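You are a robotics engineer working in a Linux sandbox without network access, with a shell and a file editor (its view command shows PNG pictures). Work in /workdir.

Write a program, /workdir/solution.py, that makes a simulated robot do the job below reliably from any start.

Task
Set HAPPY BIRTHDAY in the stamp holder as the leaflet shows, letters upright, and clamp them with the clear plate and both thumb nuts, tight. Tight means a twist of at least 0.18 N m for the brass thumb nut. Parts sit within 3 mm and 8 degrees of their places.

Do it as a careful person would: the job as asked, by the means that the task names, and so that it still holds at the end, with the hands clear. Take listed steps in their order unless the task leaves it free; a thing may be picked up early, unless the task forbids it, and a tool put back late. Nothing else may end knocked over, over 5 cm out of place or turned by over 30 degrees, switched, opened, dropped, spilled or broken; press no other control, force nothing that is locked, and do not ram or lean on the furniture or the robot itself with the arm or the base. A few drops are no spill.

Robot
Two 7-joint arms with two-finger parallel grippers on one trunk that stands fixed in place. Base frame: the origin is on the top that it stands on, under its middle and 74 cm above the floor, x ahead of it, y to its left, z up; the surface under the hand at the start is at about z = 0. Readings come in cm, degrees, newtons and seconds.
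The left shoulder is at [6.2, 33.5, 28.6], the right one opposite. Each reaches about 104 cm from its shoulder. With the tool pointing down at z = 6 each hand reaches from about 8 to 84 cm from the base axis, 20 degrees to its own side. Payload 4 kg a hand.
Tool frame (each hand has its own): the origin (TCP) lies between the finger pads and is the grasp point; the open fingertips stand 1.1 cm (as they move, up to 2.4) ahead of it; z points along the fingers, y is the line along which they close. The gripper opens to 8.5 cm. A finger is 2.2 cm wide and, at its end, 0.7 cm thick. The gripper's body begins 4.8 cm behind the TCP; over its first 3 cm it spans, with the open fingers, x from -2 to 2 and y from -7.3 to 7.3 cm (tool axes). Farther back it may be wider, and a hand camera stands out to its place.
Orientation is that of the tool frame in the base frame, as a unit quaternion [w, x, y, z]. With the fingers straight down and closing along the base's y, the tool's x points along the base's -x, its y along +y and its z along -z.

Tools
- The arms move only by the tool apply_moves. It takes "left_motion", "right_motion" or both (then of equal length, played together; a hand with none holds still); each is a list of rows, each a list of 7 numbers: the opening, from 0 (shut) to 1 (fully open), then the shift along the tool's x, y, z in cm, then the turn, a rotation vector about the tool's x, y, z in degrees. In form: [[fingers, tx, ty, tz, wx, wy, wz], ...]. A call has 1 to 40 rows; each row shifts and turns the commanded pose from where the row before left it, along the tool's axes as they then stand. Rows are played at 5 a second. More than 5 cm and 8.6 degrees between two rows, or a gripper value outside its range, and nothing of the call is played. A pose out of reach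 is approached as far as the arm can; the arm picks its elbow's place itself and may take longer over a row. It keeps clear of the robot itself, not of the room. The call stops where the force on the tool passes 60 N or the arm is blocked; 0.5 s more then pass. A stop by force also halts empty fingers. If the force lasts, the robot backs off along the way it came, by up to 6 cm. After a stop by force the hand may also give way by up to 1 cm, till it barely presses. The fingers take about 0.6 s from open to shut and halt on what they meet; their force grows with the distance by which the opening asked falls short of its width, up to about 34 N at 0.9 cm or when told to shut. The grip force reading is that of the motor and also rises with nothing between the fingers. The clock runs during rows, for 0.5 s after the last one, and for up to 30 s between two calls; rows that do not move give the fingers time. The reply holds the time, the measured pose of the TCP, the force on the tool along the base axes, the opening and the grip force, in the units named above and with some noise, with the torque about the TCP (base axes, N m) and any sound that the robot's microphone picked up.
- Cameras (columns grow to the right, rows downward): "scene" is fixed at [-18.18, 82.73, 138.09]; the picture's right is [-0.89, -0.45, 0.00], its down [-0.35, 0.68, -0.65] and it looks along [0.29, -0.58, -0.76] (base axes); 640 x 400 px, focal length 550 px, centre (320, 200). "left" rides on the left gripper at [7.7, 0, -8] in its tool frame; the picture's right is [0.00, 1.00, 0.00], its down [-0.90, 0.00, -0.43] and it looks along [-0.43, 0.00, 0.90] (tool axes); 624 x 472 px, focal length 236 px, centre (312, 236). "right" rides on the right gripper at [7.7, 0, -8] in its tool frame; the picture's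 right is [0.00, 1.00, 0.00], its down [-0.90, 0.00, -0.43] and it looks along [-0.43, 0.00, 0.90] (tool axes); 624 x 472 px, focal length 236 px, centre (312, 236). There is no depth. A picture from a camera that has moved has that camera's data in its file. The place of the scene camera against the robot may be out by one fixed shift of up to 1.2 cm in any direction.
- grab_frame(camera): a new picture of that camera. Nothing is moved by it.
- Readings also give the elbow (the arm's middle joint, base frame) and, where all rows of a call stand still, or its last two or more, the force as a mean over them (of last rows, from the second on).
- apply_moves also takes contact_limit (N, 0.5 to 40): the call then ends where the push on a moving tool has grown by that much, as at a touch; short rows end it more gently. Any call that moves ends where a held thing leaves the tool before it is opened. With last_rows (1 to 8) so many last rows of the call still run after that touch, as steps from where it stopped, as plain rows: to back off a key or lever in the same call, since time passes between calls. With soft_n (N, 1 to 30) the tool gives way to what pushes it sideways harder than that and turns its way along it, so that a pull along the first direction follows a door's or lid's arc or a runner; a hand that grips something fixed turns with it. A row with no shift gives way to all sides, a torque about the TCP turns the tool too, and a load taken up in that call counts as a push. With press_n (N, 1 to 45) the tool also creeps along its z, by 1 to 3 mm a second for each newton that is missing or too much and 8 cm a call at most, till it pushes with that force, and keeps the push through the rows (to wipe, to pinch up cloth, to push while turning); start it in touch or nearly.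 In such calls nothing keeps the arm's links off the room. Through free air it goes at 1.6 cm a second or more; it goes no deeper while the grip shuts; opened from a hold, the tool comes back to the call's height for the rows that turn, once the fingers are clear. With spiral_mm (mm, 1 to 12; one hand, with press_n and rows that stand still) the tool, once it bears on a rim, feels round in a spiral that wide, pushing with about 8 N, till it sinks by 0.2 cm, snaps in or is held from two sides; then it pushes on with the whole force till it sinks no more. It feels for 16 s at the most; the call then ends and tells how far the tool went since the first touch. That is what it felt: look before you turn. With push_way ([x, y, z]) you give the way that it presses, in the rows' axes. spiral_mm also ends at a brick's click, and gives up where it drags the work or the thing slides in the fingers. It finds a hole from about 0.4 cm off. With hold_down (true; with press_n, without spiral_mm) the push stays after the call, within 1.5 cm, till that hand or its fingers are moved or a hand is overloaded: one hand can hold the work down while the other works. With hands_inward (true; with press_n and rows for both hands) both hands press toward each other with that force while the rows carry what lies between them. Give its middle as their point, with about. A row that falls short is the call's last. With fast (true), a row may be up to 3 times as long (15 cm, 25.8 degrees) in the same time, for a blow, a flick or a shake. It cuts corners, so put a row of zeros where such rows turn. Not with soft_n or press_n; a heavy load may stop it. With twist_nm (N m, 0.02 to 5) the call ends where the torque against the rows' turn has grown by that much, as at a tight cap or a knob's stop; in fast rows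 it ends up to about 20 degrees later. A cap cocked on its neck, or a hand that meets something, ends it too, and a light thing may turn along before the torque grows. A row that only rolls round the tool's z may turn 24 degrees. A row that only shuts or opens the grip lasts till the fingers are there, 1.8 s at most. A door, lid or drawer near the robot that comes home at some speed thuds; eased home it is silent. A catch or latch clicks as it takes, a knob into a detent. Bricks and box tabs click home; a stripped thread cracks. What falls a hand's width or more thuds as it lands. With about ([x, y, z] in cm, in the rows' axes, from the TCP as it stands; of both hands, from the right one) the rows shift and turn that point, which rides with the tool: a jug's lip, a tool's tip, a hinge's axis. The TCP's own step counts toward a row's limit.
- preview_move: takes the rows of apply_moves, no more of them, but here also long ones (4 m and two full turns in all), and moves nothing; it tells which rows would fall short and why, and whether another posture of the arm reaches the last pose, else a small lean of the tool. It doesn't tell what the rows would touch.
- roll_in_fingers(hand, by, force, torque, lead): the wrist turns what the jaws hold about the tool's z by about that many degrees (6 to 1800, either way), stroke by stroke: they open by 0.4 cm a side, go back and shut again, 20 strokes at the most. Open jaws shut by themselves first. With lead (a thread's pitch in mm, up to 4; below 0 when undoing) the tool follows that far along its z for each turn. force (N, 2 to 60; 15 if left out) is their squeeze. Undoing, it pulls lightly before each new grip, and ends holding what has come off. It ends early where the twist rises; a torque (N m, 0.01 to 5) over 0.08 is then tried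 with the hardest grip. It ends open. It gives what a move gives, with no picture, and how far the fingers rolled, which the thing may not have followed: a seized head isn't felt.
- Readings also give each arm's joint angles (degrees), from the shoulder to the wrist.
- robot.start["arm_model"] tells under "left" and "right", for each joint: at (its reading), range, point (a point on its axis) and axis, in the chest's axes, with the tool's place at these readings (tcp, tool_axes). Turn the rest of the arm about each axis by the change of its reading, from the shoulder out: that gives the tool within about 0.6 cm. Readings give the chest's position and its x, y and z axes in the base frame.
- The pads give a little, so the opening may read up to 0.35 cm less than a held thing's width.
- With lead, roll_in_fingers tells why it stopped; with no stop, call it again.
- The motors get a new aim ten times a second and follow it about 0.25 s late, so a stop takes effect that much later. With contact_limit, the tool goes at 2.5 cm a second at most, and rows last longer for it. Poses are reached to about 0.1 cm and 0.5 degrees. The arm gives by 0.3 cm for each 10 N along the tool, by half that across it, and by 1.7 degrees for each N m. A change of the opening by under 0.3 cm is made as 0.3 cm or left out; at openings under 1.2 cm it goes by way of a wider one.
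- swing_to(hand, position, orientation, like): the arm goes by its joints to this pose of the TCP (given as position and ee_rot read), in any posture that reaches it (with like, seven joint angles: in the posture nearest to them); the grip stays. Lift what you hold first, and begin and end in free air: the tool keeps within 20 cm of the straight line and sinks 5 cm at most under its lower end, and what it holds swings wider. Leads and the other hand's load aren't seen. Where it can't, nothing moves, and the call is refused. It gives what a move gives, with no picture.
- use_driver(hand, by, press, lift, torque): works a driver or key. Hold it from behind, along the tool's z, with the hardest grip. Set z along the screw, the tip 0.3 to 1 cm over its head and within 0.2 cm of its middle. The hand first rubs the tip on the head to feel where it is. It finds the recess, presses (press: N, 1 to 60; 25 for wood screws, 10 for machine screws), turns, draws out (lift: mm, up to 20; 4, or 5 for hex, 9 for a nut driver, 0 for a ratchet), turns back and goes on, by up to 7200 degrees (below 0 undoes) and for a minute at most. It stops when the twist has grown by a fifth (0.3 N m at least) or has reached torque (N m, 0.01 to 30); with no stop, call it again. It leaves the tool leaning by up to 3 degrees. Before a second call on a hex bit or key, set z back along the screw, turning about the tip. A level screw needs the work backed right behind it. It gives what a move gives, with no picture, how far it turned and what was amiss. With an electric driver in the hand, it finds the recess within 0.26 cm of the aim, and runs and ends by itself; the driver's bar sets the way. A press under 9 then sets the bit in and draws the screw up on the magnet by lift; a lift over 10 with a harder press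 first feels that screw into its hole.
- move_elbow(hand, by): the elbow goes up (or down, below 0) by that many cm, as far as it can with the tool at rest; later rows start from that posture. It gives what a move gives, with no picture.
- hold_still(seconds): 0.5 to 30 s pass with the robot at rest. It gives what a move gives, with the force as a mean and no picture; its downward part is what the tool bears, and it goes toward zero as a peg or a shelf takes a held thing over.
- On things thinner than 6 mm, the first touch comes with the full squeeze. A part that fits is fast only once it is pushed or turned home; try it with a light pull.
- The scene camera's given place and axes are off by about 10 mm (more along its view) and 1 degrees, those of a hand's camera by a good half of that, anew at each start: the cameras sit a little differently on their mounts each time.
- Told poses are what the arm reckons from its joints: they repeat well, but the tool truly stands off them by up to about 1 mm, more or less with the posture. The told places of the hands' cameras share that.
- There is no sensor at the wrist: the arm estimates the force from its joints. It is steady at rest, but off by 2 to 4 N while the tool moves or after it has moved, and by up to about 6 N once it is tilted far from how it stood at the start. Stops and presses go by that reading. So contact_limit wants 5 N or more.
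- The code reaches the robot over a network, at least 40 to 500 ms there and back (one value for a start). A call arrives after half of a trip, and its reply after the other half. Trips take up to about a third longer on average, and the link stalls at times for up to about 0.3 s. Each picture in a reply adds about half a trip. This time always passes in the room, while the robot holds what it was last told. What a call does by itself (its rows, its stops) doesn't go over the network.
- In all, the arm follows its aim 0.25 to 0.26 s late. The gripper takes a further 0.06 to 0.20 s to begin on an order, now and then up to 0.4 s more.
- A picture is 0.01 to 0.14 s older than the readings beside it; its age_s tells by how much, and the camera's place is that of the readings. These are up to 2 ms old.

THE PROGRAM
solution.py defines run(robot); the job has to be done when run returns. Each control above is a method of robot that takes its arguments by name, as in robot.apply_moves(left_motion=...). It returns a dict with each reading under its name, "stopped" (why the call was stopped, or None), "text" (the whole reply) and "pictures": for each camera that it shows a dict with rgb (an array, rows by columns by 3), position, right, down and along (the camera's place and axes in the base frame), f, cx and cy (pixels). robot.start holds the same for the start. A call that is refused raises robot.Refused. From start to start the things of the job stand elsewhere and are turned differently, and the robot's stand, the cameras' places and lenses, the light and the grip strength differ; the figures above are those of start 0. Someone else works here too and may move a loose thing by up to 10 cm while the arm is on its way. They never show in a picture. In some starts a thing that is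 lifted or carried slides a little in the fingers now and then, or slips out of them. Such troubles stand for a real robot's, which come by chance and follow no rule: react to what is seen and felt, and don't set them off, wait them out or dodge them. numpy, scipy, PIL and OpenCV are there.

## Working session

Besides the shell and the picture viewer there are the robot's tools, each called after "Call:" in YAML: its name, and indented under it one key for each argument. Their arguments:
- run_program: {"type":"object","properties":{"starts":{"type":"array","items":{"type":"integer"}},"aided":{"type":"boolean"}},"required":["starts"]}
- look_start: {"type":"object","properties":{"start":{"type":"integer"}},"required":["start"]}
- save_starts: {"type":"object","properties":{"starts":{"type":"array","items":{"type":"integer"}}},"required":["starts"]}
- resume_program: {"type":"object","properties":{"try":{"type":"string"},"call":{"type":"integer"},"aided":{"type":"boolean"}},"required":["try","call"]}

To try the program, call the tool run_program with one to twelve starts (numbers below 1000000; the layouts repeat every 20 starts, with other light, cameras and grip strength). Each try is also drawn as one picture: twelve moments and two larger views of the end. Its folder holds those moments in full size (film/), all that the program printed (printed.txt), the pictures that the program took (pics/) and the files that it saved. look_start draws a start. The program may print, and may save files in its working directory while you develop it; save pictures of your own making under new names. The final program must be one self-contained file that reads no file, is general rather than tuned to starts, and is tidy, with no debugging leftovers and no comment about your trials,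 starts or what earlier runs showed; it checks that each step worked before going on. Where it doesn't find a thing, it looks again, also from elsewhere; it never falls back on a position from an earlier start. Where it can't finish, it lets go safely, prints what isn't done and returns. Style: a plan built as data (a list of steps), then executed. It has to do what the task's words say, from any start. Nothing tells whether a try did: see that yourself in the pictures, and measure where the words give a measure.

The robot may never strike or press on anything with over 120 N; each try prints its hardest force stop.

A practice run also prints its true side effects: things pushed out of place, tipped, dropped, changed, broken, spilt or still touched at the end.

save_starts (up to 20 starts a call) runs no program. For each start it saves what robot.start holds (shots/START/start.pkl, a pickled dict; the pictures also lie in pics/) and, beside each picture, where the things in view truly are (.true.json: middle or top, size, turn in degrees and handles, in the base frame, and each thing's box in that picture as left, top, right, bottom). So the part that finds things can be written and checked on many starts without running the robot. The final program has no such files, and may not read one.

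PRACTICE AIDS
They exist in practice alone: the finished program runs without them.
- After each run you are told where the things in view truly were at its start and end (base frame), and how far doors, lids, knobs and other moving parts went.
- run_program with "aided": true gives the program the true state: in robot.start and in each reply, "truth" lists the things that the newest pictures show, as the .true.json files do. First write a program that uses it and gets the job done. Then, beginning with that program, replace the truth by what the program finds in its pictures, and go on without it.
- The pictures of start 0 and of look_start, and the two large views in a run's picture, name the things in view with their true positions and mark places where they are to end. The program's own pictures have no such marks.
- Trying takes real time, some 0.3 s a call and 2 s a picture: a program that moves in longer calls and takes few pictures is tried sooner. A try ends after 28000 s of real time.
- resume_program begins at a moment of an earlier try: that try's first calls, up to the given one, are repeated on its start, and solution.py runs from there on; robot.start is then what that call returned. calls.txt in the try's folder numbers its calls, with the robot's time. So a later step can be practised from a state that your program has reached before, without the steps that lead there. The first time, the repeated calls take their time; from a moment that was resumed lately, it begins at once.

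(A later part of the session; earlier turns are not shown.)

```bash
cd /workdir && cat src/d1_labels.py src/d2_parts.py src/d3_fallen.py src/d4_bench.py
```

```text
# ---------------------------------------------------------------- the pegs' labels

# The letters' strokes in mm from the label's middle, as (right, up); E, K and N are spare pegs.
STROKE_WIDTH, LETTER_HEIGHT = 2.1, 11.2
STEM, RIGHT_STEM = [(-1.7, -5.6), (-1.7, 5.6)], [(1.7, -5.6), (1.7, 5.6)]
GLYPHS = {
    "A": [[(-1.95, -5.6), (-0.85, 5.6), (0.85, 5.6), (1.95, -5.6)], [(-1.6, -2.9), (1.6, -2.9)]],
    "B": [STEM, [(-1.7, 4.9), (0.9, 4.7), (1.5, 3.8), (1.5, 1.9), (0.7, 0.6), (-1.7, 0.5)],
          [(0.7, 0.6), (1.7, -0.9), (1.7, -3.5), (0.9, -4.7), (-1.7, -4.8)]],
    "D": [STEM, [(-1.7, 4.9), (0.9, 4.7), (1.6, 3.5), (1.6, -3.6), (0.9, -4.7), (-1.7, -4.9)]],
    "E": [[(1.2, 4.6), (-1.2, 4.6), (-1.2, -4.6), (1.3, -4.6)], [(-1.2, -5.6), (-1.2, 5.6)], [(-1.2, 0.1), (1.1, 0.1)]],
    "H": [STEM, RIGHT_STEM, [(-1.7, 0.4), (1.7, 0.4)]],
    "I": [[(0.0, -5.6), (0.0, 5.6)]],
    "K": [STEM, [(1.7, 5.6), (0.3, 0.3), (1.9, -5.6)]],
    "N": [STEM, RIGHT_STEM, [(-1.7, 5.6), (1.7, -5.6)]],
    "P": [STEM, [(-1.7, 4.9), (0.7, 4.7), (1.5, 3.4), (1.5, 1.0), (0.9, -0.1), (-1.7, -0.2)]],
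    "R": [STEM, [(-1.7, 4.7), (0.9, 4.7), (1.5, 3.8), (1.5, 1.6), (0.6, 0.5), (-1.7, 0.6)],
          [(0.6, 0.5), (1.5, -0.9), (1.5, -5.6)]],
    "T": [[(0.0, -5.6), (0.0, 5.6)], [(-1.5, 4.6), (1.5, 4.6)]],
    "Y": [[(-1.8, 5.6), (0.0, -1.6), (1.8, 5.6)], [(0.0, -1.6), (0.0, -5.6)]]}
LETTERS = "".join(GLYPHS)
SYMMETRIC = "HIN"
LABEL_STEP, LABEL_MISFIT = 0.05, 0.32
LABEL_GRID = np.stack(np.meshgrid(np.arange(13, -14, -1), np.arange(11, -12, -1), [0], indexing="ij"),
                      -1)[:, :, 0] * LABEL_STEP


def draw_glyph(letter, blur):
    """The ink of a letter on the label's grid."""
    ink = np.zeros((200, 200), np.uint8)
    for stroke in GLYPHS[letter]:
        points = np.round((99.5 + np.multiply(stroke, (10, -10))) * 16).astype(np.int32)
        cv2.polylines(ink, [points], False, 255, round(STROKE_WIDTH * 10) - 1, cv2.LINE_AA, shift=4)
    ink[np.abs(np.arange(200) - 99.5) > LETTER_HEIGHT * 5] = 0
    return sample(cv2.GaussianBlur(ink / 255.0, (0, 0), blur * 100), 99.5 - LABEL_GRID[..., 1::-1] * 100)


@functools.lru_cache(maxsize=None)
def label_models(blur):
    """For each letter, the ways in which a picture of its label may vary: ink, paper and shading,
    sharpness, and small shifts and turns. Gives these and their least squares inverses."""
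    x, y = LABEL_GRID[..., 0], LABEL_GRID[..., 1]
    models = []
    for letter in LETTERS:
        ink = draw_glyph(letter, blur)
        dx, dy = np.gradient(ink, -LABEL_STEP)
        models.append([-ink, np.ones_like(x), dx, dy, x * dy - y * dx, x, y, ink - draw_glyph(letter, blur * 1.4)])
    models = np.array(models).reshape(len(LETTERS), 8, -1).transpose(0, 2, 1)
    return models, np.linalg.pinv(models)


def read_label(view, frame):
    """Fit every letter, either way up, to a label that lies about at the frame.
    Gives the best letter, its frame and how ill it fits."""
    blur = np.clip(0.62 * view.eye.into(frame.p)[2] / view.focal, 0.02, 0.1)
    models, inverses = label_models(round(float(blur), 2))
    grid = (LABEL_GRID[..., 0] + 1j * LABEL_GRID[..., 1]).ravel()
    centre = np.zeros((2, len(LETTERS), 1), complex)
    top = centre + np.array([1, -1])[:, None, None]
    for _ in range(7):
        flat = centre + top * grid
        values = sample(view.grey, view.project(frame.out(np.stack([flat.real, flat.imag, 0 * flat.real], -1))))
        fit = inverses @ values[..., None]
        ink = np.maximum(fit[:, :, 0], 1.0)
        centre += top * (np.clip(fit[:, :, 2] / ink, -0.1, 0.1) + 1j * np.clip(fit[:, :, 3] / ink, -0.1, 0.1))
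        top = top * np.exp(1j * np.clip(fit[:, :, 4] / ink, -0.15, 0.15))
    limits = np.array([9, 9, 0, 0, 0, 0.15, 0.15, 2.0])[:, None] * ink[..., None]
    fit = np.clip(fit, -limits, limits)
    misfit = (values - (models @ fit)[..., 0]).std(-1) / np.maximum(values.std(-1), 1.0)
    misfit[(ink[..., 0] < 0.45 * fit[:, :, 1, 0]) | (np.abs(centre[..., 0]) > 0.5)] = 1.0
    best = np.unravel_index(misfit.argmin(), misfit.shape)
    centre, top = centre[best][0], top[best][0]
    return LETTERS[best[1]], frame @ level([centre.real, centre.imag, 0], np.degrees(np.angle(top))), misfit[best]


def stands_out(view, frame):
    """Whether a square of a label's size is paler there than what lies around it."""
    along = np.linspace(-0.4, 0.4, 5)
    sides = [[(s * far, t, 0) if axis else (t, s * far, 0) for t in along]
             for far, axis in ((0.52, 0), (0.97, 0), (0.97, 1)) for s in (1, -1)]
    blue = sample(view.rgb[..., 2], view.project(frame.out(sides))).mean(1)
    return blue[2:].min() < 0.62 * blue[:2].min() and blue[2:].mean() < 0.85 * blue[:2].min()


def spot_labels(view, bench):
    """The letters and frames of the labels of all standing pegs."""
    scale, half = 8, (21.0, 21.0)
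    plane = level([*view.eye.p[:2], bench.board + PEG_SIZE[2]])
    flat, seen = view.patch(view.rgb.mean(2), plane, half, scale)
    ticks = (5 - np.arange(11)) / scale
    grid = np.stack(np.meshgrid(ticks, ticks, indexing="ij"), -1)
    yaws, scores = np.arange(0, 180, 15.0), []
    for yaw in yaws:
        along, across = np.abs(grid @ turn("z", yaw)[:2, :2]).transpose(2, 0, 1)
        bar = np.clip((0.6 - along) * 6, 0, 1) * np.clip((0.33 - across) * 4, 0, 1)
        paper = (np.maximum(along, across) < 0.7) * (1 - bar)
        light, dark = (cv2.filter2D(flat, -1, (k / k.sum()).astype(np.float32)) for k in (paper, bar))
        margins = cv2.erode(flat, ((np.maximum(along, across) < 0.66) & (across > 0.45)).astype(np.uint8))
        scores.append((np.minimum(light, 1.25 * margins) - dark) / (light + 15))
    best = np.max(scores, 0) * cv2.erode(seen.astype(np.float32), np.ones((9, 9)))
    found = []
    for row, column in peaks(best, 0.17, 9):
        p = plane.out([half[0] - (row + 0.5) / scale, half[1] - (column + 0.5) / scale, 0])
        frame = level(view.hit(view.project(p), bench.floor(p) + PEG_SIZE[2]),
                      yaws[np.argmax([score[row, column] for score in scores])])
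        if unit(view.eye.p - frame.p)[2] > 0.62 and view.fineness(frame.p) > 8 and stands_out(view, frame):
            letter, frame, misfit = read_label(view, frame)
            if misfit < LABEL_MISFIT:
                found.append((letter, frame))
    return found


# ---------------------------------------------------------------- the nuts and the plate

def fit_nut(view, frame, freedom, reaches=(3, 2, 1.5)):
    """Fit a nut's top, letting it shift by about so much along each of the frame's axes."""
    parts = []
    for outline in (circle(np.zeros(3), NUT_RADIUS, 36), circle(np.zeros(3), NUT_BORE, 14, hollow=True)):
        parts.append((view, view.rgb, outline.only(view.sees(frame.out(outline.points))), False))
    x, shares = fit_edges(parts, lambda x, _: (frame.nudged(np.r_[x, 0, 0, 0]), view.eye), freedom, reaches, 5.0)
    return frame.nudged(np.r_[x, 0, 0, 0]), shares.mean()


def spot_nuts(view, bench):
    """The names and frames of all nuts that lie flat."""
    scale, half = 6, (21.0, 21.0)
    plane = level([*view.eye.p[:2], bench.board + NUT_HEIGHT])
    yellow, seen = view.patch(ratio(view, 1, 2), plane, half, scale)
    red, _ = view.patch(np.log(view.rgb[..., 0] + 10), plane, half, scale)
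    radius = np.hypot(*np.mgrid[-14:15, -14:15]) / scale
    bore, ring, around = (((radius >= a) & (radius < b)).astype(np.float32)
                          for a, b in ((0, 0.25), (0.6, 1.1), (2.0, 2.35)))

    def mean(image, zone):
        return cv2.filter2D(image, -1, zone / zone.sum())

    score = np.minimum(mean(yellow, ring) - mean(yellow, around), mean(red, ring) - mean(red, bore))
    score *= cv2.erode(seen.astype(np.float32), (radius < 1.1).astype(np.uint8))
    found = []
    for row, column in peaks(score, 0.25, 13):
        p = plane.out([half[0] - (row + 0.5) / scale, half[1] - (column + 0.5) / scale, 0])
        frame = level(view.hit(view.project(p), bench.floor(p, slots=False) + NUT_HEIGHT))
        if unit(view.eye.p - frame.p)[2] > 0.62:
            frame, share = fit_nut(view, frame, (0.3, 0.3, 0.001))
            if share > 0.72:
                found.append((NUT, frame))
    return found


def plate_boxes(plate):
    """The clear plate and its handle; the plate's frame lies in the middle of its top."""
    return [Box.at(plate, (0, 0, -PLATE_SIZE[2] / 2), PLATE_SIZE), Box.at(plate, (0, 0, HANDLE_SIZE[2] / 2), HANDLE_SIZE)]


def fit_plate(view, plate, freedom, reaches, others=()):
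    """Fit the plate's edges and holes, letting it shift and turn by about so much in its own axes."""
    holes = [circle(np.array([0, s * STUD_Y, 0.0]), PLATE_HOLE, 24, hollow=True) for s in (1, -1)]
    parts = []
    for outline in (rectangle(np.zeros(3), PLATE_SIZE, 0.4), holes[0] + holes[1]):
        seen = view.sees(plate.out(outline.points), [plate_boxes(plate)[1], *others], 0.25)
        parts.append((view, view.rgb[..., 2], outline.only(seen & (seen.sum() > 15)), True))
    x, shares = fit_edges(parts, lambda x, _: (plate.nudged(x), view.eye), freedom, reaches, 1.5)
    return plate.nudged(x), shares.min()


def spot_plate(view, z, others):
    """Find the plate, whose top lies at about the height z, by its brown handle. Gives its frame or None."""
    scale, reach, half = 4, 6.5, (16.0, 16.0)
    plane = level([*view.eye.p[:2], z + HANDLE_SIZE[2] / 2])
    flat, seen = view.patch(ratio(view, 0, 1), plane, half, scale)
    flat = np.clip(flat - np.median(flat[seen]), 0, 0.6) * seen
    ticks = reach - np.arange(int(2 * reach * scale) + 1) / scale
    grid = np.stack(np.meshgrid(ticks, ticks, indexing="ij"), -1)
    best = (0.0, None, None)
    for yaw in np.arange(-90, 90, 3.0):
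        beyond = (np.abs(grid @ turn("z", yaw)[:2, :2]) - (1.1, 5.3)).max(-1)
        inside, around = beyond < 0, (beyond > 0.5) & (beyond < 1.3)
        score = cv2.filter2D(flat, -1, (inside / inside.sum() - around / around.sum()).astype(np.float32),
                             borderType=cv2.BORDER_CONSTANT)
        _, top, _, cell = cv2.minMaxLoc(score)
        if top > best[0]:
            best = (top, cell, yaw)
    if best[0] < 0.15:
        return None
    _, (column, row), yaw = best
    guess = level([*plane.out([half[0] - (row + 0.5) / scale, half[1] - (column + 0.5) / scale, 0])[:2], z], yaw)
    for along in (0, 0.6, -0.6, 1.2, -1.2):
        plate, share = fit_plate(view, guess.nudged(np.r_[0, along, 0, 0, 0, 0]),
                                 (0.5, 0.5, 0.001, 0.001, 0.001, 3), (7, 4, 3, 2, 1.5), others)
        if share > 0.75:
            return plate
    return None


# ---------------------------------------------------------------- pegs that have fallen over

def peg_parts(frame):
    """A peg's wooden body and its rubber letter; the frame lies in the middle of the label."""
    length = PEG_SIZE[2] - RUBBER_SIZE[2]
    return (Box.at(frame, (0, 0, -length / 2), (*PEG_SIZE[:2], length)),
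            Box.at(frame, (0, 0, -length - RUBBER_SIZE[2] / 2), RUBBER_SIZE))


def lying(middle, heading, rise=0.0, roll=0.0):
    """The frame of a peg whose label points along the heading and rises by so many degrees."""
    R = Rotation.from_euler("ZYZ", [heading, 90 - rise, roll], degrees=True).as_matrix()
    return Frame(middle + R[:, 2] * PEG_SIZE[2] / 2, R)


def middle_of(peg):
    return peg.out([0, 0, -PEG_SIZE[2] / 2])


def stray_colours(view, bench):
    """Two images, from -1 to 1: where wood and where red rubber shows that no known thing accounts for."""
    mat = bench.holder.out([(x, y, BOARD_HEIGHT - HOLDER_TOP) for x in range(-9, 22, 2) for y in range(-39, 40, 2)])
    known = bench.coloured()
    mat = view.project(mat[view.sees(mat, known)])
    free = view.open_field() & ~view.cover(known, 0.18) & (len(mat) > 8)
    warm, red = (image - (np.percentile(lookup(image, mat), 40) if len(mat) else 0)
                 for image in (ratio(view, 0, 2), ratio(view, 0, 1)))
    red = np.clip((red - 0.35 * warm - 0.2) / 0.1, 0, 1)
    return np.clip((warm - 0.31) / 0.1, -1, 1 - 1.5 * red) * free, red * free


def spot_fallen(views, bench):
    """The places where several pictures agree on a stray piece of wood."""
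    rays = []
    for k, view in enumerate(views):
        wood = cv2.morphologyEx((stray_colours(view, bench)[0] > 0.3).astype(np.uint8), cv2.MORPH_OPEN, np.ones((5, 5)))
        _, _, stats, centres = cv2.connectedComponentsWithStats(wood)
        for area, centre in zip(stats[1:, cv2.CC_STAT_AREA], centres[1:]):
            p = view.hit(centre, 2.0)
            if view.fineness(p) > 5 and 1.5 < area / view.fineness(p) ** 2 < 18:
                rays.append((k, (view.eye.p, view.rays(centre))))
    places = []
    for (k, a), (m, b) in itertools.combinations(rays, 2):
        p, miss = meet([a, b], 2.0)
        if k != m and angle_between(a[1], b[1]) > 10 and miss < 0.5 and -0.5 < p[2] < 5.0 and bench.within_reach(p):
            places.append(p)
    found = []
    while places:
        near = np.linalg.norm(np.array(places)[:, None] - places, axis=2) < 1.5
        group = near[near.sum(1).argmax()]
        found.append(np.median(np.array(places)[group], 0))
        places = [p for p in places if np.linalg.norm(p - found[-1]) > 2.5]
    return found


class Shadow:
    """The stray colours of one picture around a place, against which a peg's outline is tried."""

    def __init__(self, view, bench, place):
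        self.view, self.eye = view, view.eye
        scale = view.focal / max(self.eye.into(place)[2], 5.0)
        self.size = int(9 * scale)
        self.corner = np.round(view.project(place) - self.size / 2)
        hidden = view.cover([box for box in bench.slabs() if box.hides(self.eye.p, place - 0.5 * UP)])
        cut = np.float32([[1, 0, -self.corner[0]], [0, 1, -self.corner[1]]])
        self.wood, self.red = (cv2.warpAffine((image * ~hidden / scale ** 2).astype(np.float32), cut, (self.size,) * 2)
                               for image in stray_colours(view, bench))

    def fill(self, points):
        mask = np.zeros((self.size,) * 2, np.uint8)
        pixels = np.round((self.view.project(points, self.eye) - self.corner) * 8).astype(np.int32)
        return cv2.fillConvexPoly(mask, cv2.convexHull(pixels), 255, cv2.LINE_AA, 3).astype(np.float32) / 255

    def masks(self, peg):
        body, rubber = (box.corners(-0.06) for box in peg_parts(peg))
        wood, red = self.fill(body), self.fill(rubber)
        if peg.into(self.eye.p)[2] > 0:
            return wood - self.fill(body[1::2]), red * (1 - wood)
        return wood * (1 - red), red

    def score(self, peg):
        wood, red = self.masks(peg)
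        return np.vdot(wood, self.wood) + 2 * np.vdot(red, self.red)

    def agreement(self, peg):
        """How much of the outline is wood, from -1 to 1, and over how many square cm that is seen."""
        wood = self.masks(peg)[0]
        area = np.vdot(wood, np.abs(self.wood))
        return np.vdot(wood, self.wood) / max(area, 1e-3), area


def fit_fallen(views, bench, place):
    """The frame of the peg that lies or leans at about the place, or None."""
    shadows = [Shadow(view, bench, place) for view in views if view.sees(place[None])[0]]
    if len(shadows) < 2:
        return None

    def pose(x):
        return lying(x[:3], *(20 * x[3:]))

    def misfit(x):
        return 0.05 * x[5] ** 2 - np.mean([shadow.score(pose(x)) for shadow in shadows])

    def polish(x, free):
        steps = np.eye(6)[free]
        y = minimize(lambda y: misfit(x + y @ steps), np.zeros(len(free)), method="Nelder-Mead", options=dict(
            initial_simplex=0.4 * np.eye(len(free) + 1)[:, 1:], xatol=0.02, fatol=0.003, maxfev=350)).x
        return x + y @ steps

    starts = [np.r_[place - 0.3 * UP, heading / 20, rise / 20, 0] for heading in range(0, 180, 15)
              for rise in (-35, 0, 35)]
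    x = polish(min(starts, key=misfit), [0, 1, 2, 3, 4])
    other_end = np.r_[x[:3] + pose(x).R[:, 2] * RUBBER_SIZE[2], x[3] + 9, -x[4], 0]
    x = min((polish(start, [0, 1, 2, 3, 4, 5]) for start in (x, other_end)), key=misfit)
    flat = np.r_[x[:2], bench.floor(x[:3], slots=False) + PEG_SIZE[0] / 2, x[3], 0, 0]
    if abs(x[2] - flat[2]) < 0.45 and abs(20 * x[4]) < 12:
        x = polish(flat, [0, 1, 3])
    checks = [shadow.agreement(pose(x)) for shadow in shadows]
    clear = [share for share, area in checks if area > 2.0]
    return pose(x) if len(clear) >= 2 and min(clear) > 0.55 else None


# ---------------------------------------------------------------- what stands where

def meet(rays, z):
    """The point nearest to some rays, drawn weakly toward the height z, and how far it misses them."""
    across = [np.eye(3) - np.outer(way, way) for _, way in rays]
    p = np.linalg.solve(sum(across) + np.diag([0, 0, 0.002]),
                        sum(a @ eye for a, (eye, _) in zip(across, rays)) + 0.002 * z * UP)
    return p, max(np.linalg.norm(a @ (p - eye)) for a, (eye, _) in zip(across, rays))


def ray_at(ray, z):
    eye, way = ray
    return eye + way * (z - eye[2]) / way[2]


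@dataclass(eq=False)
class Thing:
    """A loose thing. Its frame lies in the middle of its top; a peg's x points to the letter's top."""
    name: str
    frame: Frame
    rays: list = field(default_factory=list)
    fineness: float = 0.0

    @property
    def size(self):
        return {NUT: (2 * NUT_RADIUS, 2 * NUT_RADIUS, NUT_HEIGHT), PLATE: PLATE_SIZE}.get(self.name, PEG_SIZE)

    @property
    def boxes(self):
        if self.name == PLATE:
            return plate_boxes(self.frame)
        return [Box.at(self.frame, (0, 0, -self.size[2] / 2), self.size)]


class Bench:
    """The board with its fittings, the things that lie loose and those that have been put in place."""

    def __init__(self, holder):
        self.holder = holder
        self.loose, self.placed = [], []

    @property
    def board(self):
        return self.holder.p[2] - HOLDER_SIZE[2]

    def named(self, name):
        return [thing for thing in self.loose if thing.name == name]

    def forget(self, things):
        self.loose = [thing for thing in self.loose if thing not in things]

    def fixed(self, parts):
        return [Box.at(self.holder, centre, size) for centre, size in parts]

    def slabs(self):
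        return self.fixed([BOARD, ((0, 0, -HOLDER_SIZE[2] / 2), HOLDER_SIZE)])

    def standing(self, without=None):
        """All that rises from the board."""
        studs = [((0, s * STUD_Y, STUD_HEIGHT / 2), (2 * STUD_RADIUS, 2 * STUD_RADIUS, STUD_HEIGHT)) for s in (1, -1)]
        things = [box for thing in self.loose + self.placed if thing is not without for box in thing.boxes]
        return self.slabs()[1:] + self.fixed(studs + FITTINGS) + things

    def coloured(self):
        """All that is known to be of wood or brass."""
        return self.fixed(FITTINGS + BOARD_RIM) + [thing.boxes[-1] for thing in self.loose + self.placed
                                                   if thing.name != FALLEN]

    def obstacles(self, without=None):
        """All that a hand could meet. The leaflet is taken to stand no nearer than a thing that leans on it."""
        foot = LEAFLET_FOOT
        if without is not None:
            corners = self.holder.into(without.boxes[0].corners())
            foot = max(foot, np.max(corners[:, 0] - (corners[:, 2] + HOLDER_TOP) * np.tan(np.radians(LEAFLET_LEAN))))
        leaflet = self.holder @ Frame(np.array([foot, 0, -HOLDER_TOP]), turn("y", LEAFLET_LEAN))
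        bounds = [((0, s * (WORK_WIDTH + 20), 0), (200, 40, 200)) for s in (1, -1)]
        return [Box.at(leaflet, (10, 0, 14), (20, 200, 33)), self.slabs()[0], *self.standing(without),
                *self.fixed([((0, 0, -HOLDER_TOP - 10), (200, 200, 20)), *bounds])]

    def within_reach(self, p):
        x, y, z = self.holder.into(p)
        return -20 < x < LEAFLET_FOOT + 2 + (z + HOLDER_TOP) / 2 and abs(y) < WORK_WIDTH

    def floor(self, p, slots=True):
        """The height at which a thing rests at that place."""
        q = self.holder.into(p)[:2]
        if slots and np.abs(RACK_SLOTS - q).max(1).min() < 0.7:
            return self.board + RACK_FLOOR
        if (np.abs(q) < np.array(HOLDER_SIZE[:2]) / 2).all():
            return self.holder.p[2] - SLOT_DEPTH * (slots and any(np.abs(q - (s.x, s.y)).max() < 0.5 for s in SLOTS))
        return self.board - BOARD_HEIGHT * (np.abs(q - BOARD[0][:2]) > np.array(BOARD[1][:2]) / 2).any()

    def free_spots(self, without):
        """Places on the board with room around them, the roomiest first, well apart."""
        grid = self.holder.out([(x, y, -HOLDER_SIZE[2]) for x in range(-7, 20) for y in range(-36, 37, 2)])
        room = np.min([box.distance(grid + 0.8 * UP) for box in self.standing(without)], 0)
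        spots = []
        for k in np.argsort(-room):
            if room[k] > 2.4 and all(np.linalg.norm(grid[k] - p) > 5 for p, _ in spots):
                spots.append((grid[k], room[k]))
        return spots

    def notice(self, view):
        """Bring the standing pegs and the nuts up to date with a picture. Gives those that it shows."""
        found = spot_labels(view, self) + spot_nuts(view, self)
        shown = [self.merge(view, name, frame) for name, frame in found if self.within_reach(frame.p)]
        for thing in self.loose:
            top = thing.frame.out(CORNERS[::2] * (0.6 * thing.size[0], 0.6 * thing.size[1], 0))
            if (thing not in shown and thing.name not in (PLATE, FALLEN) and view.fineness(thing.frame.p) > 10
                    and unit(view.eye.p - thing.frame.p)[2] > 0.72 and view.sees(top, self.standing(thing), 0.2).all()):
                self.forget([thing])
        return shown

    def merge(self, view, name, frame):
        """Add a sighting to the thing that it shows, which may be a new one or may have been moved."""
        seen = Thing(name, frame, [(view.eye.p, unit(frame.p - view.eye.p))], view.fineness(frame.p))
        ray, height = seen.rays[0], seen.size[2]

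        def miss(thing):
            return np.linalg.norm(ray_at(ray, thing.frame.p[2]) - thing.frame.p)

        if any(miss(thing) < 1.0 or (name == thing.name == NUT and miss(thing) < 6) for thing in self.placed):
            return None
        thing = min((t for t in self.loose if t.size == seen.size and t.name != FALLEN
                     and miss(t) < (2.5 if t.name == name else 1.0)), key=miss, default=seen)
        rays = thing.rays + [ray]
        p, gap = meet(rays, frame.p[2])
        if gap > 0.3 or abs(p[2] - self.floor(p) - height) > 0.7 or not thing.rays:
            rays, p, thing.fineness = [ray], frame.p, 0.0
        top = self.floor(p, slots=name != NUT) + height
        if seen.fineness > 0.85 * thing.fineness or abs(top - thing.frame.p[2]) > 0.5:
            thing.name, thing.fineness, thing.frame = name, seen.fineness, Frame(ray_at(ray, top), frame.R)
        thing.rays = rays[-4:]
        if thing is seen:
            self.loose.append(thing)
        return thing

    def notice_plate(self, view):
        others = [box for thing in self.loose if thing.name != PLATE for box in thing.boxes]
        frame = spot_plate(view, self.board + PLATE_REST, others)
        if frame is not None:
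            self.forget(self.named(PLATE))
            self.loose.append(Thing(PLATE, frame))
        return frame

    def notice_fallen(self, views):
        """Look for fallen pegs in pictures that were taken one after the other."""
        for place in spot_fallen(views, self):
            nearest = sorted((view for view in views if view.sees(place[None])[0]),
                             key=lambda view: np.linalg.norm(view.eye.p - place))
            frame = fit_fallen(nearest[:4], self, place)
            if frame is not None:
                self.forget([peg for peg in self.named(FALLEN)
                             if np.linalg.norm(middle_of(peg.frame) - middle_of(frame)) < 1.5])
                self.loose.append(Thing(FALLEN, frame))


def refit_held(view, way):
    """How a thing sits in the fingers, which fix all but its shift between the pads and its swing."""
    frame, name = view.tool @ way.held, way.thing.name
    if name == NUT:
        fitted, share = fit_nut(view, frame, (0.2, 0.2, 0.02))
        return view.tool.inverse() @ fitted if share > 0.6 else way.held
    if name == PLATE:
        fitted, share = fit_plate(view, frame, (0.05, 0.3, 0.03, 0.3, 0.01, 0.3), (5, 3, 2, 1.5))
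        return view.tool.inverse() @ fitted if share > 0.6 else way.held
    return way.held
```

```bash
cd /workdir && cat src/e_arm.py src/f_plan.py
```

```text
# ---------------------------------------------------------------- the arms

class Arms:
    """Both arms: where they are told to be, and the calls that move them."""

    def __init__(self, robot):
        self.robot, self.reply = robot, robot.start
        self.model = robot.start["arm_model"]
        self.opening = {hand: self.gap(hand) for hand in HANDS}
        self.mount = {hand: CAMERA_MOUNT for hand in HANDS}
        self.shoulder = {hand: np.add(robot.start["chest position"], self.model[hand]["point"][1]) for hand in HANDS}
        self.sense = {hand: np.sign([self.model[hand]["axis"][k][2] for k in (0, 6)]) for hand in HANDS}
        self.aim = {hand: self.here(hand) for hand in HANDS}

    def tool(self, hand):
        w, x, y, z = self.reply[hand + "_ee_rot"]
        return Frame(np.array(self.reply[hand + "_position"], float), Rotation.from_quat([x, y, z, w]).as_matrix())

    def here(self, hand):
        """The measured pose; the last joint settles the yaw's number of whole turns."""
        tool, joints = self.tool(hand), self.reply[hand + "_joint angles"]
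        return Aim.of(tool, azimuth(self.reach(hand, tool)) + self.sense[hand][1] * joints[6])

    def gap(self, hand):
        return self.reply[hand + "_finger_gap"]

    def reach(self, hand, tool):
        """From the shoulder to the wrist."""
        return tool.p - WRIST_TO_TCP * tool.R[:, 2] - self.shoulder[hand]

    def aim_for(self, hand, tool):
        """A tool frame as the aim that twists the wrist least."""
        return Aim.of(tool, azimuth(self.reach(hand, tool)) + 25 * SIDE[hand])

    def look(self, hand):
        return View(hand, self.robot.grab_frame(camera=hand)["pictures"][hand], self.gap(hand), self.mount[hand])

    def strain(self, hand, aim):
        """How near a pose brings the arm to its limits, with the elbow up: 0 is at ease, 1 is at an end.
        A twist that would swing the elbow outward, over the bench's edge, is allowed less."""
        tool = aim.frame
        reach = self.reach(hand, tool)
        length = np.linalg.norm(reach)
        if not 24.8 < length < 72.0:
            return 9.0
        along = (length ** 2 + UPPER_ARM ** 2 - FOREARM ** 2) / (2 * length)
        elbow = unit(reach) * along + unit(UP - unit(reach) * unit(reach)[2]) * np.sqrt(UPPER_ARM ** 2 - along ** 2)
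        forearm = reach - elbow
        bend = angle_between(forearm, tool.R[:, 2])
        plain = aim.yaw - azimuth(reach)
        twist = SIDE[hand] * (plain + wrap(azimuth(tool.R.T @ forearm) - plain))
        return max(0.0, (twist - 105) / 60, (-twist - 90) / 35, (bend - 95) / 20, (30 - bend) / 22,
                   (29 - length) / 4.2, (length - 66) / 6)

    def rows(self, hand, path, stride, swing):
        """The rows that lead through the poses of a path."""
        rows, opening = [], float(np.clip(self.opening[hand] / FULL_GAP, 0, 1))
        trail = [self.aim[hand], *steps_along([self.aim[hand], *path], stride, swing)]
        for before, after in zip(trail, trail[1:]):
            step = before.frame.inverse() @ after.frame
            rows.append([opening, *step.p.tolist(), *Rotation.from_matrix(step.R).as_rotvec(degrees=True).tolist()])
        return rows, trail[1:]

    def can_follow(self, hand, path):
        try:
            reply = self.robot.preview_move(**{hand + "_motion": self.rows(hand, path, 40.0, 60.0)[0]})
        except self.robot.Refused:
            return False
        return "fall short" not in reply["text"]

    def note(self, hand, reply, goal=None):
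        """Take in a reply, and tell whether the goal was reached. The commanded pose is
        only known by reckoning, so it is drawn toward the measured one."""
        self.reply = reply
        here = self.aim[hand] = self.here(hand)
        if goal is None or reply["stopped"] or here.differs(goal, 0.7, 2.5):
            return False
        self.aim[hand] = goal.toward(here, np.clip(np.linalg.norm(here.p - goal.p) / 0.2, 0.3, 1.0))
        return True

    def move(self, hand, *path, gap=None, stride=4.8, swing=8.3, **options):
        """Follow a path. Tells whether the hand got to its end."""
        if gap is not None:
            self.opening[hand] = gap
        rows, trail = self.rows(hand, path, stride, swing)
        for k in range(0, len(rows), 40):
            reply = self.robot.apply_moves(**{hand + "_motion": rows[k:k + 40]}, **options)
            if not self.note(hand, reply, trail[k:k + 40][-1]):
                return False
        return True

    def go(self, hand, *path, **options):
        """Follow a path through free air."""
        if not self.move(hand, *path, **options):
            raise Trouble(f"the {hand} hand did not get where it was sent: {self.reply['stopped'] or 'it fell short'}")

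    def grip(self, hand, gap):
        self.opening[hand] = gap
        self.reply = self.robot.apply_moves(**{hand + "_motion": [[gap / FULL_GAP, 0, 0, 0, 0, 0, 0]]})
        return self.gap(hand)

    def feel(self, hand):
        """Press straight down lightly and feel round in a small spiral for the way in."""
        rows = [[self.opening[hand] / FULL_GAP, 0, 0, 0, 0, 0, 0]] * 3
        down = (-self.tool(hand).R[2]).tolist()
        self.note(hand, self.robot.apply_moves(**{hand + "_motion": rows}, press_n=8, spiral_mm=3, push_way=down))

    def screw(self, hand, torque):
        """Turn what is between the fingers down its thread. Tells whether the torque was reached."""
        self.note(hand, self.robot.roll_in_fingers(hand=hand, by=1800, lead=THREAD_LEAD, torque=torque))
        self.opening[hand] = self.gap(hand)
        return "rose to the torque" in self.reply["text"]

    def straighten(self, hand):
        """Bring the elbow back on top and the joints to the middle of their ranges. The tool is high up."""
        tool, joints = self.tool(hand), self.reply[hand + "_joint angles"]
        reach = unit(self.reach(hand, tool))
        elbow = np.array(self.reply[hand + "_elbow"]) - self.shoulder[hand]
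        if angle_between(elbow - reach * (elbow @ reach), UP - reach * reach[2]) < 20 and abs(joints[2]) < 60:
            return
        first, last = self.sense[hand] * (azimuth(reach), self.aim[hand].yaw - azimuth(reach))
        try:
            self.note(hand, self.robot.swing_to(
                hand=hand, position=self.reply[hand + "_position"], orientation=self.reply[hand + "_ee_rot"],
                like=[float(first), 15.0, 0.0, joints[3], 0.0, joints[5], float(last)]))
        except self.robot.Refused:
            pass


def steps_along(path, stride, swing):
    """Poses along a path, after its first one, no farther apart than a stride and a swing."""
    for last, goal in zip(path, path[1:]):
        angle = np.hypot(goal.yaw - last.yaw, goal.lean - last.lean) + abs(goal.roll - last.roll)
        count = int(max(1, np.ceil(np.linalg.norm(goal.p - last.p) / stride), np.ceil(angle / swing)))
        yield from (last.toward(goal, (k + 1) / count) for k in range(count))


# ---------------------------------------------------------------- choosing grasps and routes

TRAVEL_HEIGHT, MOST_STRAIN, MOST_TILT, LEAST_ROOM = 14.0, 0.85, 61.0, 0.08


@dataclass(frozen=True, eq=False)
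class Way:
    """How a thing is to be carried: the hand, its hold, and its poses at both ends."""
    thing: Thing
    hand: str
    held: Frame
    width: float
    gap: float
    pick: Aim
    cost: float
    goal: Frame = None
    place: Aim = None


def holds(thing):
    """The ways to pinch a thing, in its own frame: the line along which the fingers close, the point between
    the pads, its width there, how much wider they open, the hand's leans and the pads' sideways shifts."""
    x, y, z = np.eye(3)
    if thing.name == PLATE:
        return [(x, (HANDLE_SIZE[2] - 1.4) * z, HANDLE_SIZE[0], 1.6, (0,), (0,))]
    if thing.name == NUT:
        return [(turn("z", a)[0], -0.5 * z, 2 * NUT_RADIUS, 1.2, (0, -10, 10, -20, 20), (0,)) for a in range(0, 180, 30)]
    if thing.name != FALLEN:
        return [(line, -0.9 * z, PEG_SIZE[0], play, (0, -10, 10, -20, 20), (0, 0.3, -0.3))
                for line in (x, y) for play in (1.1, 0.6)]
    leans = (0, -15, 15, -30, 30, -45, -55, -60)
    return ([(line, -depth * z, PEG_SIZE[0], play, leans, (0,))
             for line in (x, y) for depth in (1.5, 0.8, 2.3) for play in (1.1, 0.6)]
            + [(z, -PEG_SIZE[2] / 2 * z, PEG_SIZE[2], 1.3, leans[:3], (0,))])


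def room(aim, gap, boxes):
    """The least distance between the hand and the boxes, up to 1 cm."""
    points, wanted = hand_points(round(gap, 1))
    points, least = aim.frame.out(points), 1.0
    for box in boxes:
        if box.distance(aim.p) < 14 or box.top > 12 or abs(aim.lean) > 25:
            low = points[:, 2] < box.top + 1.5
            least = min(least, np.min(box.distance(points[low]) - wanted[low], initial=1.0))
    return least


class Planner:
    def __init__(self, arms, bench):
        self.arms, self.bench, self.shunned = arms, bench, []

    def effort(self, hand, aim):
        """What a pose costs the arm; infinite where it is out of bounds."""
        strain, across = self.arms.strain(hand, aim), -SIDE[hand] * self.bench.holder.into(aim.p)[1]
        if strain > MOST_STRAIN or across > 18:
            return np.inf
        failures = sum(hand == other and not aim.differs(failed, 0.8, 6) for other, failed in self.shunned)
        return strain + 0.004 * abs(aim.lean) + 0.01 * max(across, 0) + 0.7 * failures

    def picks(self, thing):
        ways = []
        for line, point, width, play, leans, shifts in holds(thing):
            line, point = thing.frame.R @ line, thing.frame.out(point)
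            if abs(line[2]) > 0.75:
                continue
            down, floor = unit(line * line[2] - UP), self.bench.floor(point, slots=False)
            for sign, lean, shift, lift in itertools.product((1, -1), leans, shifts, (0, 0.35)):
                R = np.column_stack([np.cross(sign * line, down), sign * line, down]) @ turn("y", -lean)
                tool = Frame(point, R).nudged(np.r_[shift, 0, 0.85 - fingertip(width), 0, 0, 0])
                tips = tool.out([(s * 1.1, 0, fingertip(width)) for s in (1, -1)])
                tool = tool.shifted((max(0.0, floor + 0.25 - tips[:, 2].min()) + lift) * UP)
                for hand in HANDS if thing.name == FALLEN or not lift else ():
                    aim = self.arms.aim_for(hand, tool)
                    cost = self.effort(hand, aim) + 0.1 * abs(shift) + 0.6 * lift + 0.3 * (play < 1) + 0.3 * (width > 3)
                    if cost < np.inf:
                        ways.append(Way(thing, hand, tool.inverse() @ thing.frame, width, width + play, aim, cost))
        return ways

    def best(self, picks, goals, known=None):
        """The cheapest way from one of the picks to one of the goal frames that leaves the hand room, or None."""
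        options, known = [], {} if known is None else known
        for way, goal in itertools.product(picks, goals):
            if goal.R[2] @ way.held.R[2] < -np.cos(np.radians(MOST_TILT)):
                place = self.arms.aim_for(way.hand, goal @ way.held.inverse())
                cost = way.cost + self.effort(way.hand, place) + abs(place.yaw - way.pick.yaw) / 2000
                if cost < np.inf and abs(place.roll) < 15:
                    options.append((cost, way, goal, place))
        chosen, boxes = None, self.bench.obstacles(picks[0].thing) if picks else []
        for cost, way, goal, place in sorted(options, key=lambda option: option[0]):
            if chosen and cost >= chosen.cost:
                break
            if way not in known:
                known[way] = room(way.pick, way.gap, boxes)
            rooms = np.array([known[way], room(place, way.gap, boxes) if known[way] > LEAST_ROOM else 0.0])
            cost += 2 * np.maximum(0.42 - rooms, 0).sum()
            if rooms.min() > LEAST_ROOM and (not chosen or cost < chosen.cost):
                chosen = replace(way, cost=cost, goal=goal, place=place)
        return chosen

    def aside(self, picks, poses, good=lambda way: True):
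        """A way to one of the free spots; poses(spot) gives the frames that the thing may take there."""
        if not picks:
            return None
        thing, known = picks[0].thing, {}

        def merit(entry):
            spot, clear = entry
            ease = min(self.effort(hand, self.arms.aim_for(hand, Aim(spot + 5 * UP, -90 * SIDE[hand]).frame))
                       for hand in HANDS)
            return ease - 0.2 * min(clear, 5) + 0.01 * np.linalg.norm(spot - thing.frame.p)

        for spot, _ in sorted(self.bench.free_spots(thing), key=merit)[:10]:
            for goals in poses(spot):
                way = self.best(picks, goals, known)
                if way and good(way):
                    return way
        return None

    def upright(self, picks, yaws):
        height = picks[0].thing.size[2] if picks else 0
        return self.aside(picks, lambda spot: [[level(spot + height * UP, self.bench.holder.yaw + yaw) for yaw in yaws]])

    def laid_down(self, picks):
        """A way to lay a fallen peg where it can be taken at a slant and stood up."""
        def poses(spot):
            return [[lying(spot + PEG_SIZE[0] / 2 * UP, heading, 0, roll) for roll in range(0, 360, 90)]
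                    for heading in self.bench.holder.yaw + np.array([90, -90, 120, -120, 60, -60, 180, 0])]

        def good(way):
            before, way.thing.frame = way.thing.frame, way.goal
            spot = middle_of(way.goal) - PEG_SIZE[0] / 2 * UP
            after = self.best(self.picks(way.thing), [level(spot + PEG_SIZE[2] * UP, a) for a in range(0, 360, 45)])
            way.thing.frame = before
            return after is not None and after.cost < 1.5

        return self.aside(picks, poses, good)

    def route(self, hand, start, goal, without=None):
        """A path that rises, crosses over all that stands on the board, and comes down to the goal."""
        tall = [box for box in self.bench.obstacles(without) if box.top > 12]
        up, over = (aim.at_height(max(aim.p[2], TRAVEL_HEIGHT)) for aim in (start, goal))
        detour = [Aim(self.bench.holder.out([12, np.clip(self.bench.holder.into(aim.p)[1], -38, 38), 0]), aim.yaw)
                  .at_height(max(aim.p[2], TRAVEL_HEIGHT + 3)) for aim in (up, over)]
        allowed = max(MOST_STRAIN, self.arms.strain(hand, start), self.arms.strain(hand, up)) + 0.1
        direct = all(self.arms.strain(hand, aim) < allowed and room(aim, 4.0, tall) > 0.5
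                     for aim in steps_along([up, over], 4.0, 15.0))
        return [up] * (2 if up.p[2] > start.p[2] + 0.5 else 0) + ([] if direct else detour) + [over, over, goal]
```

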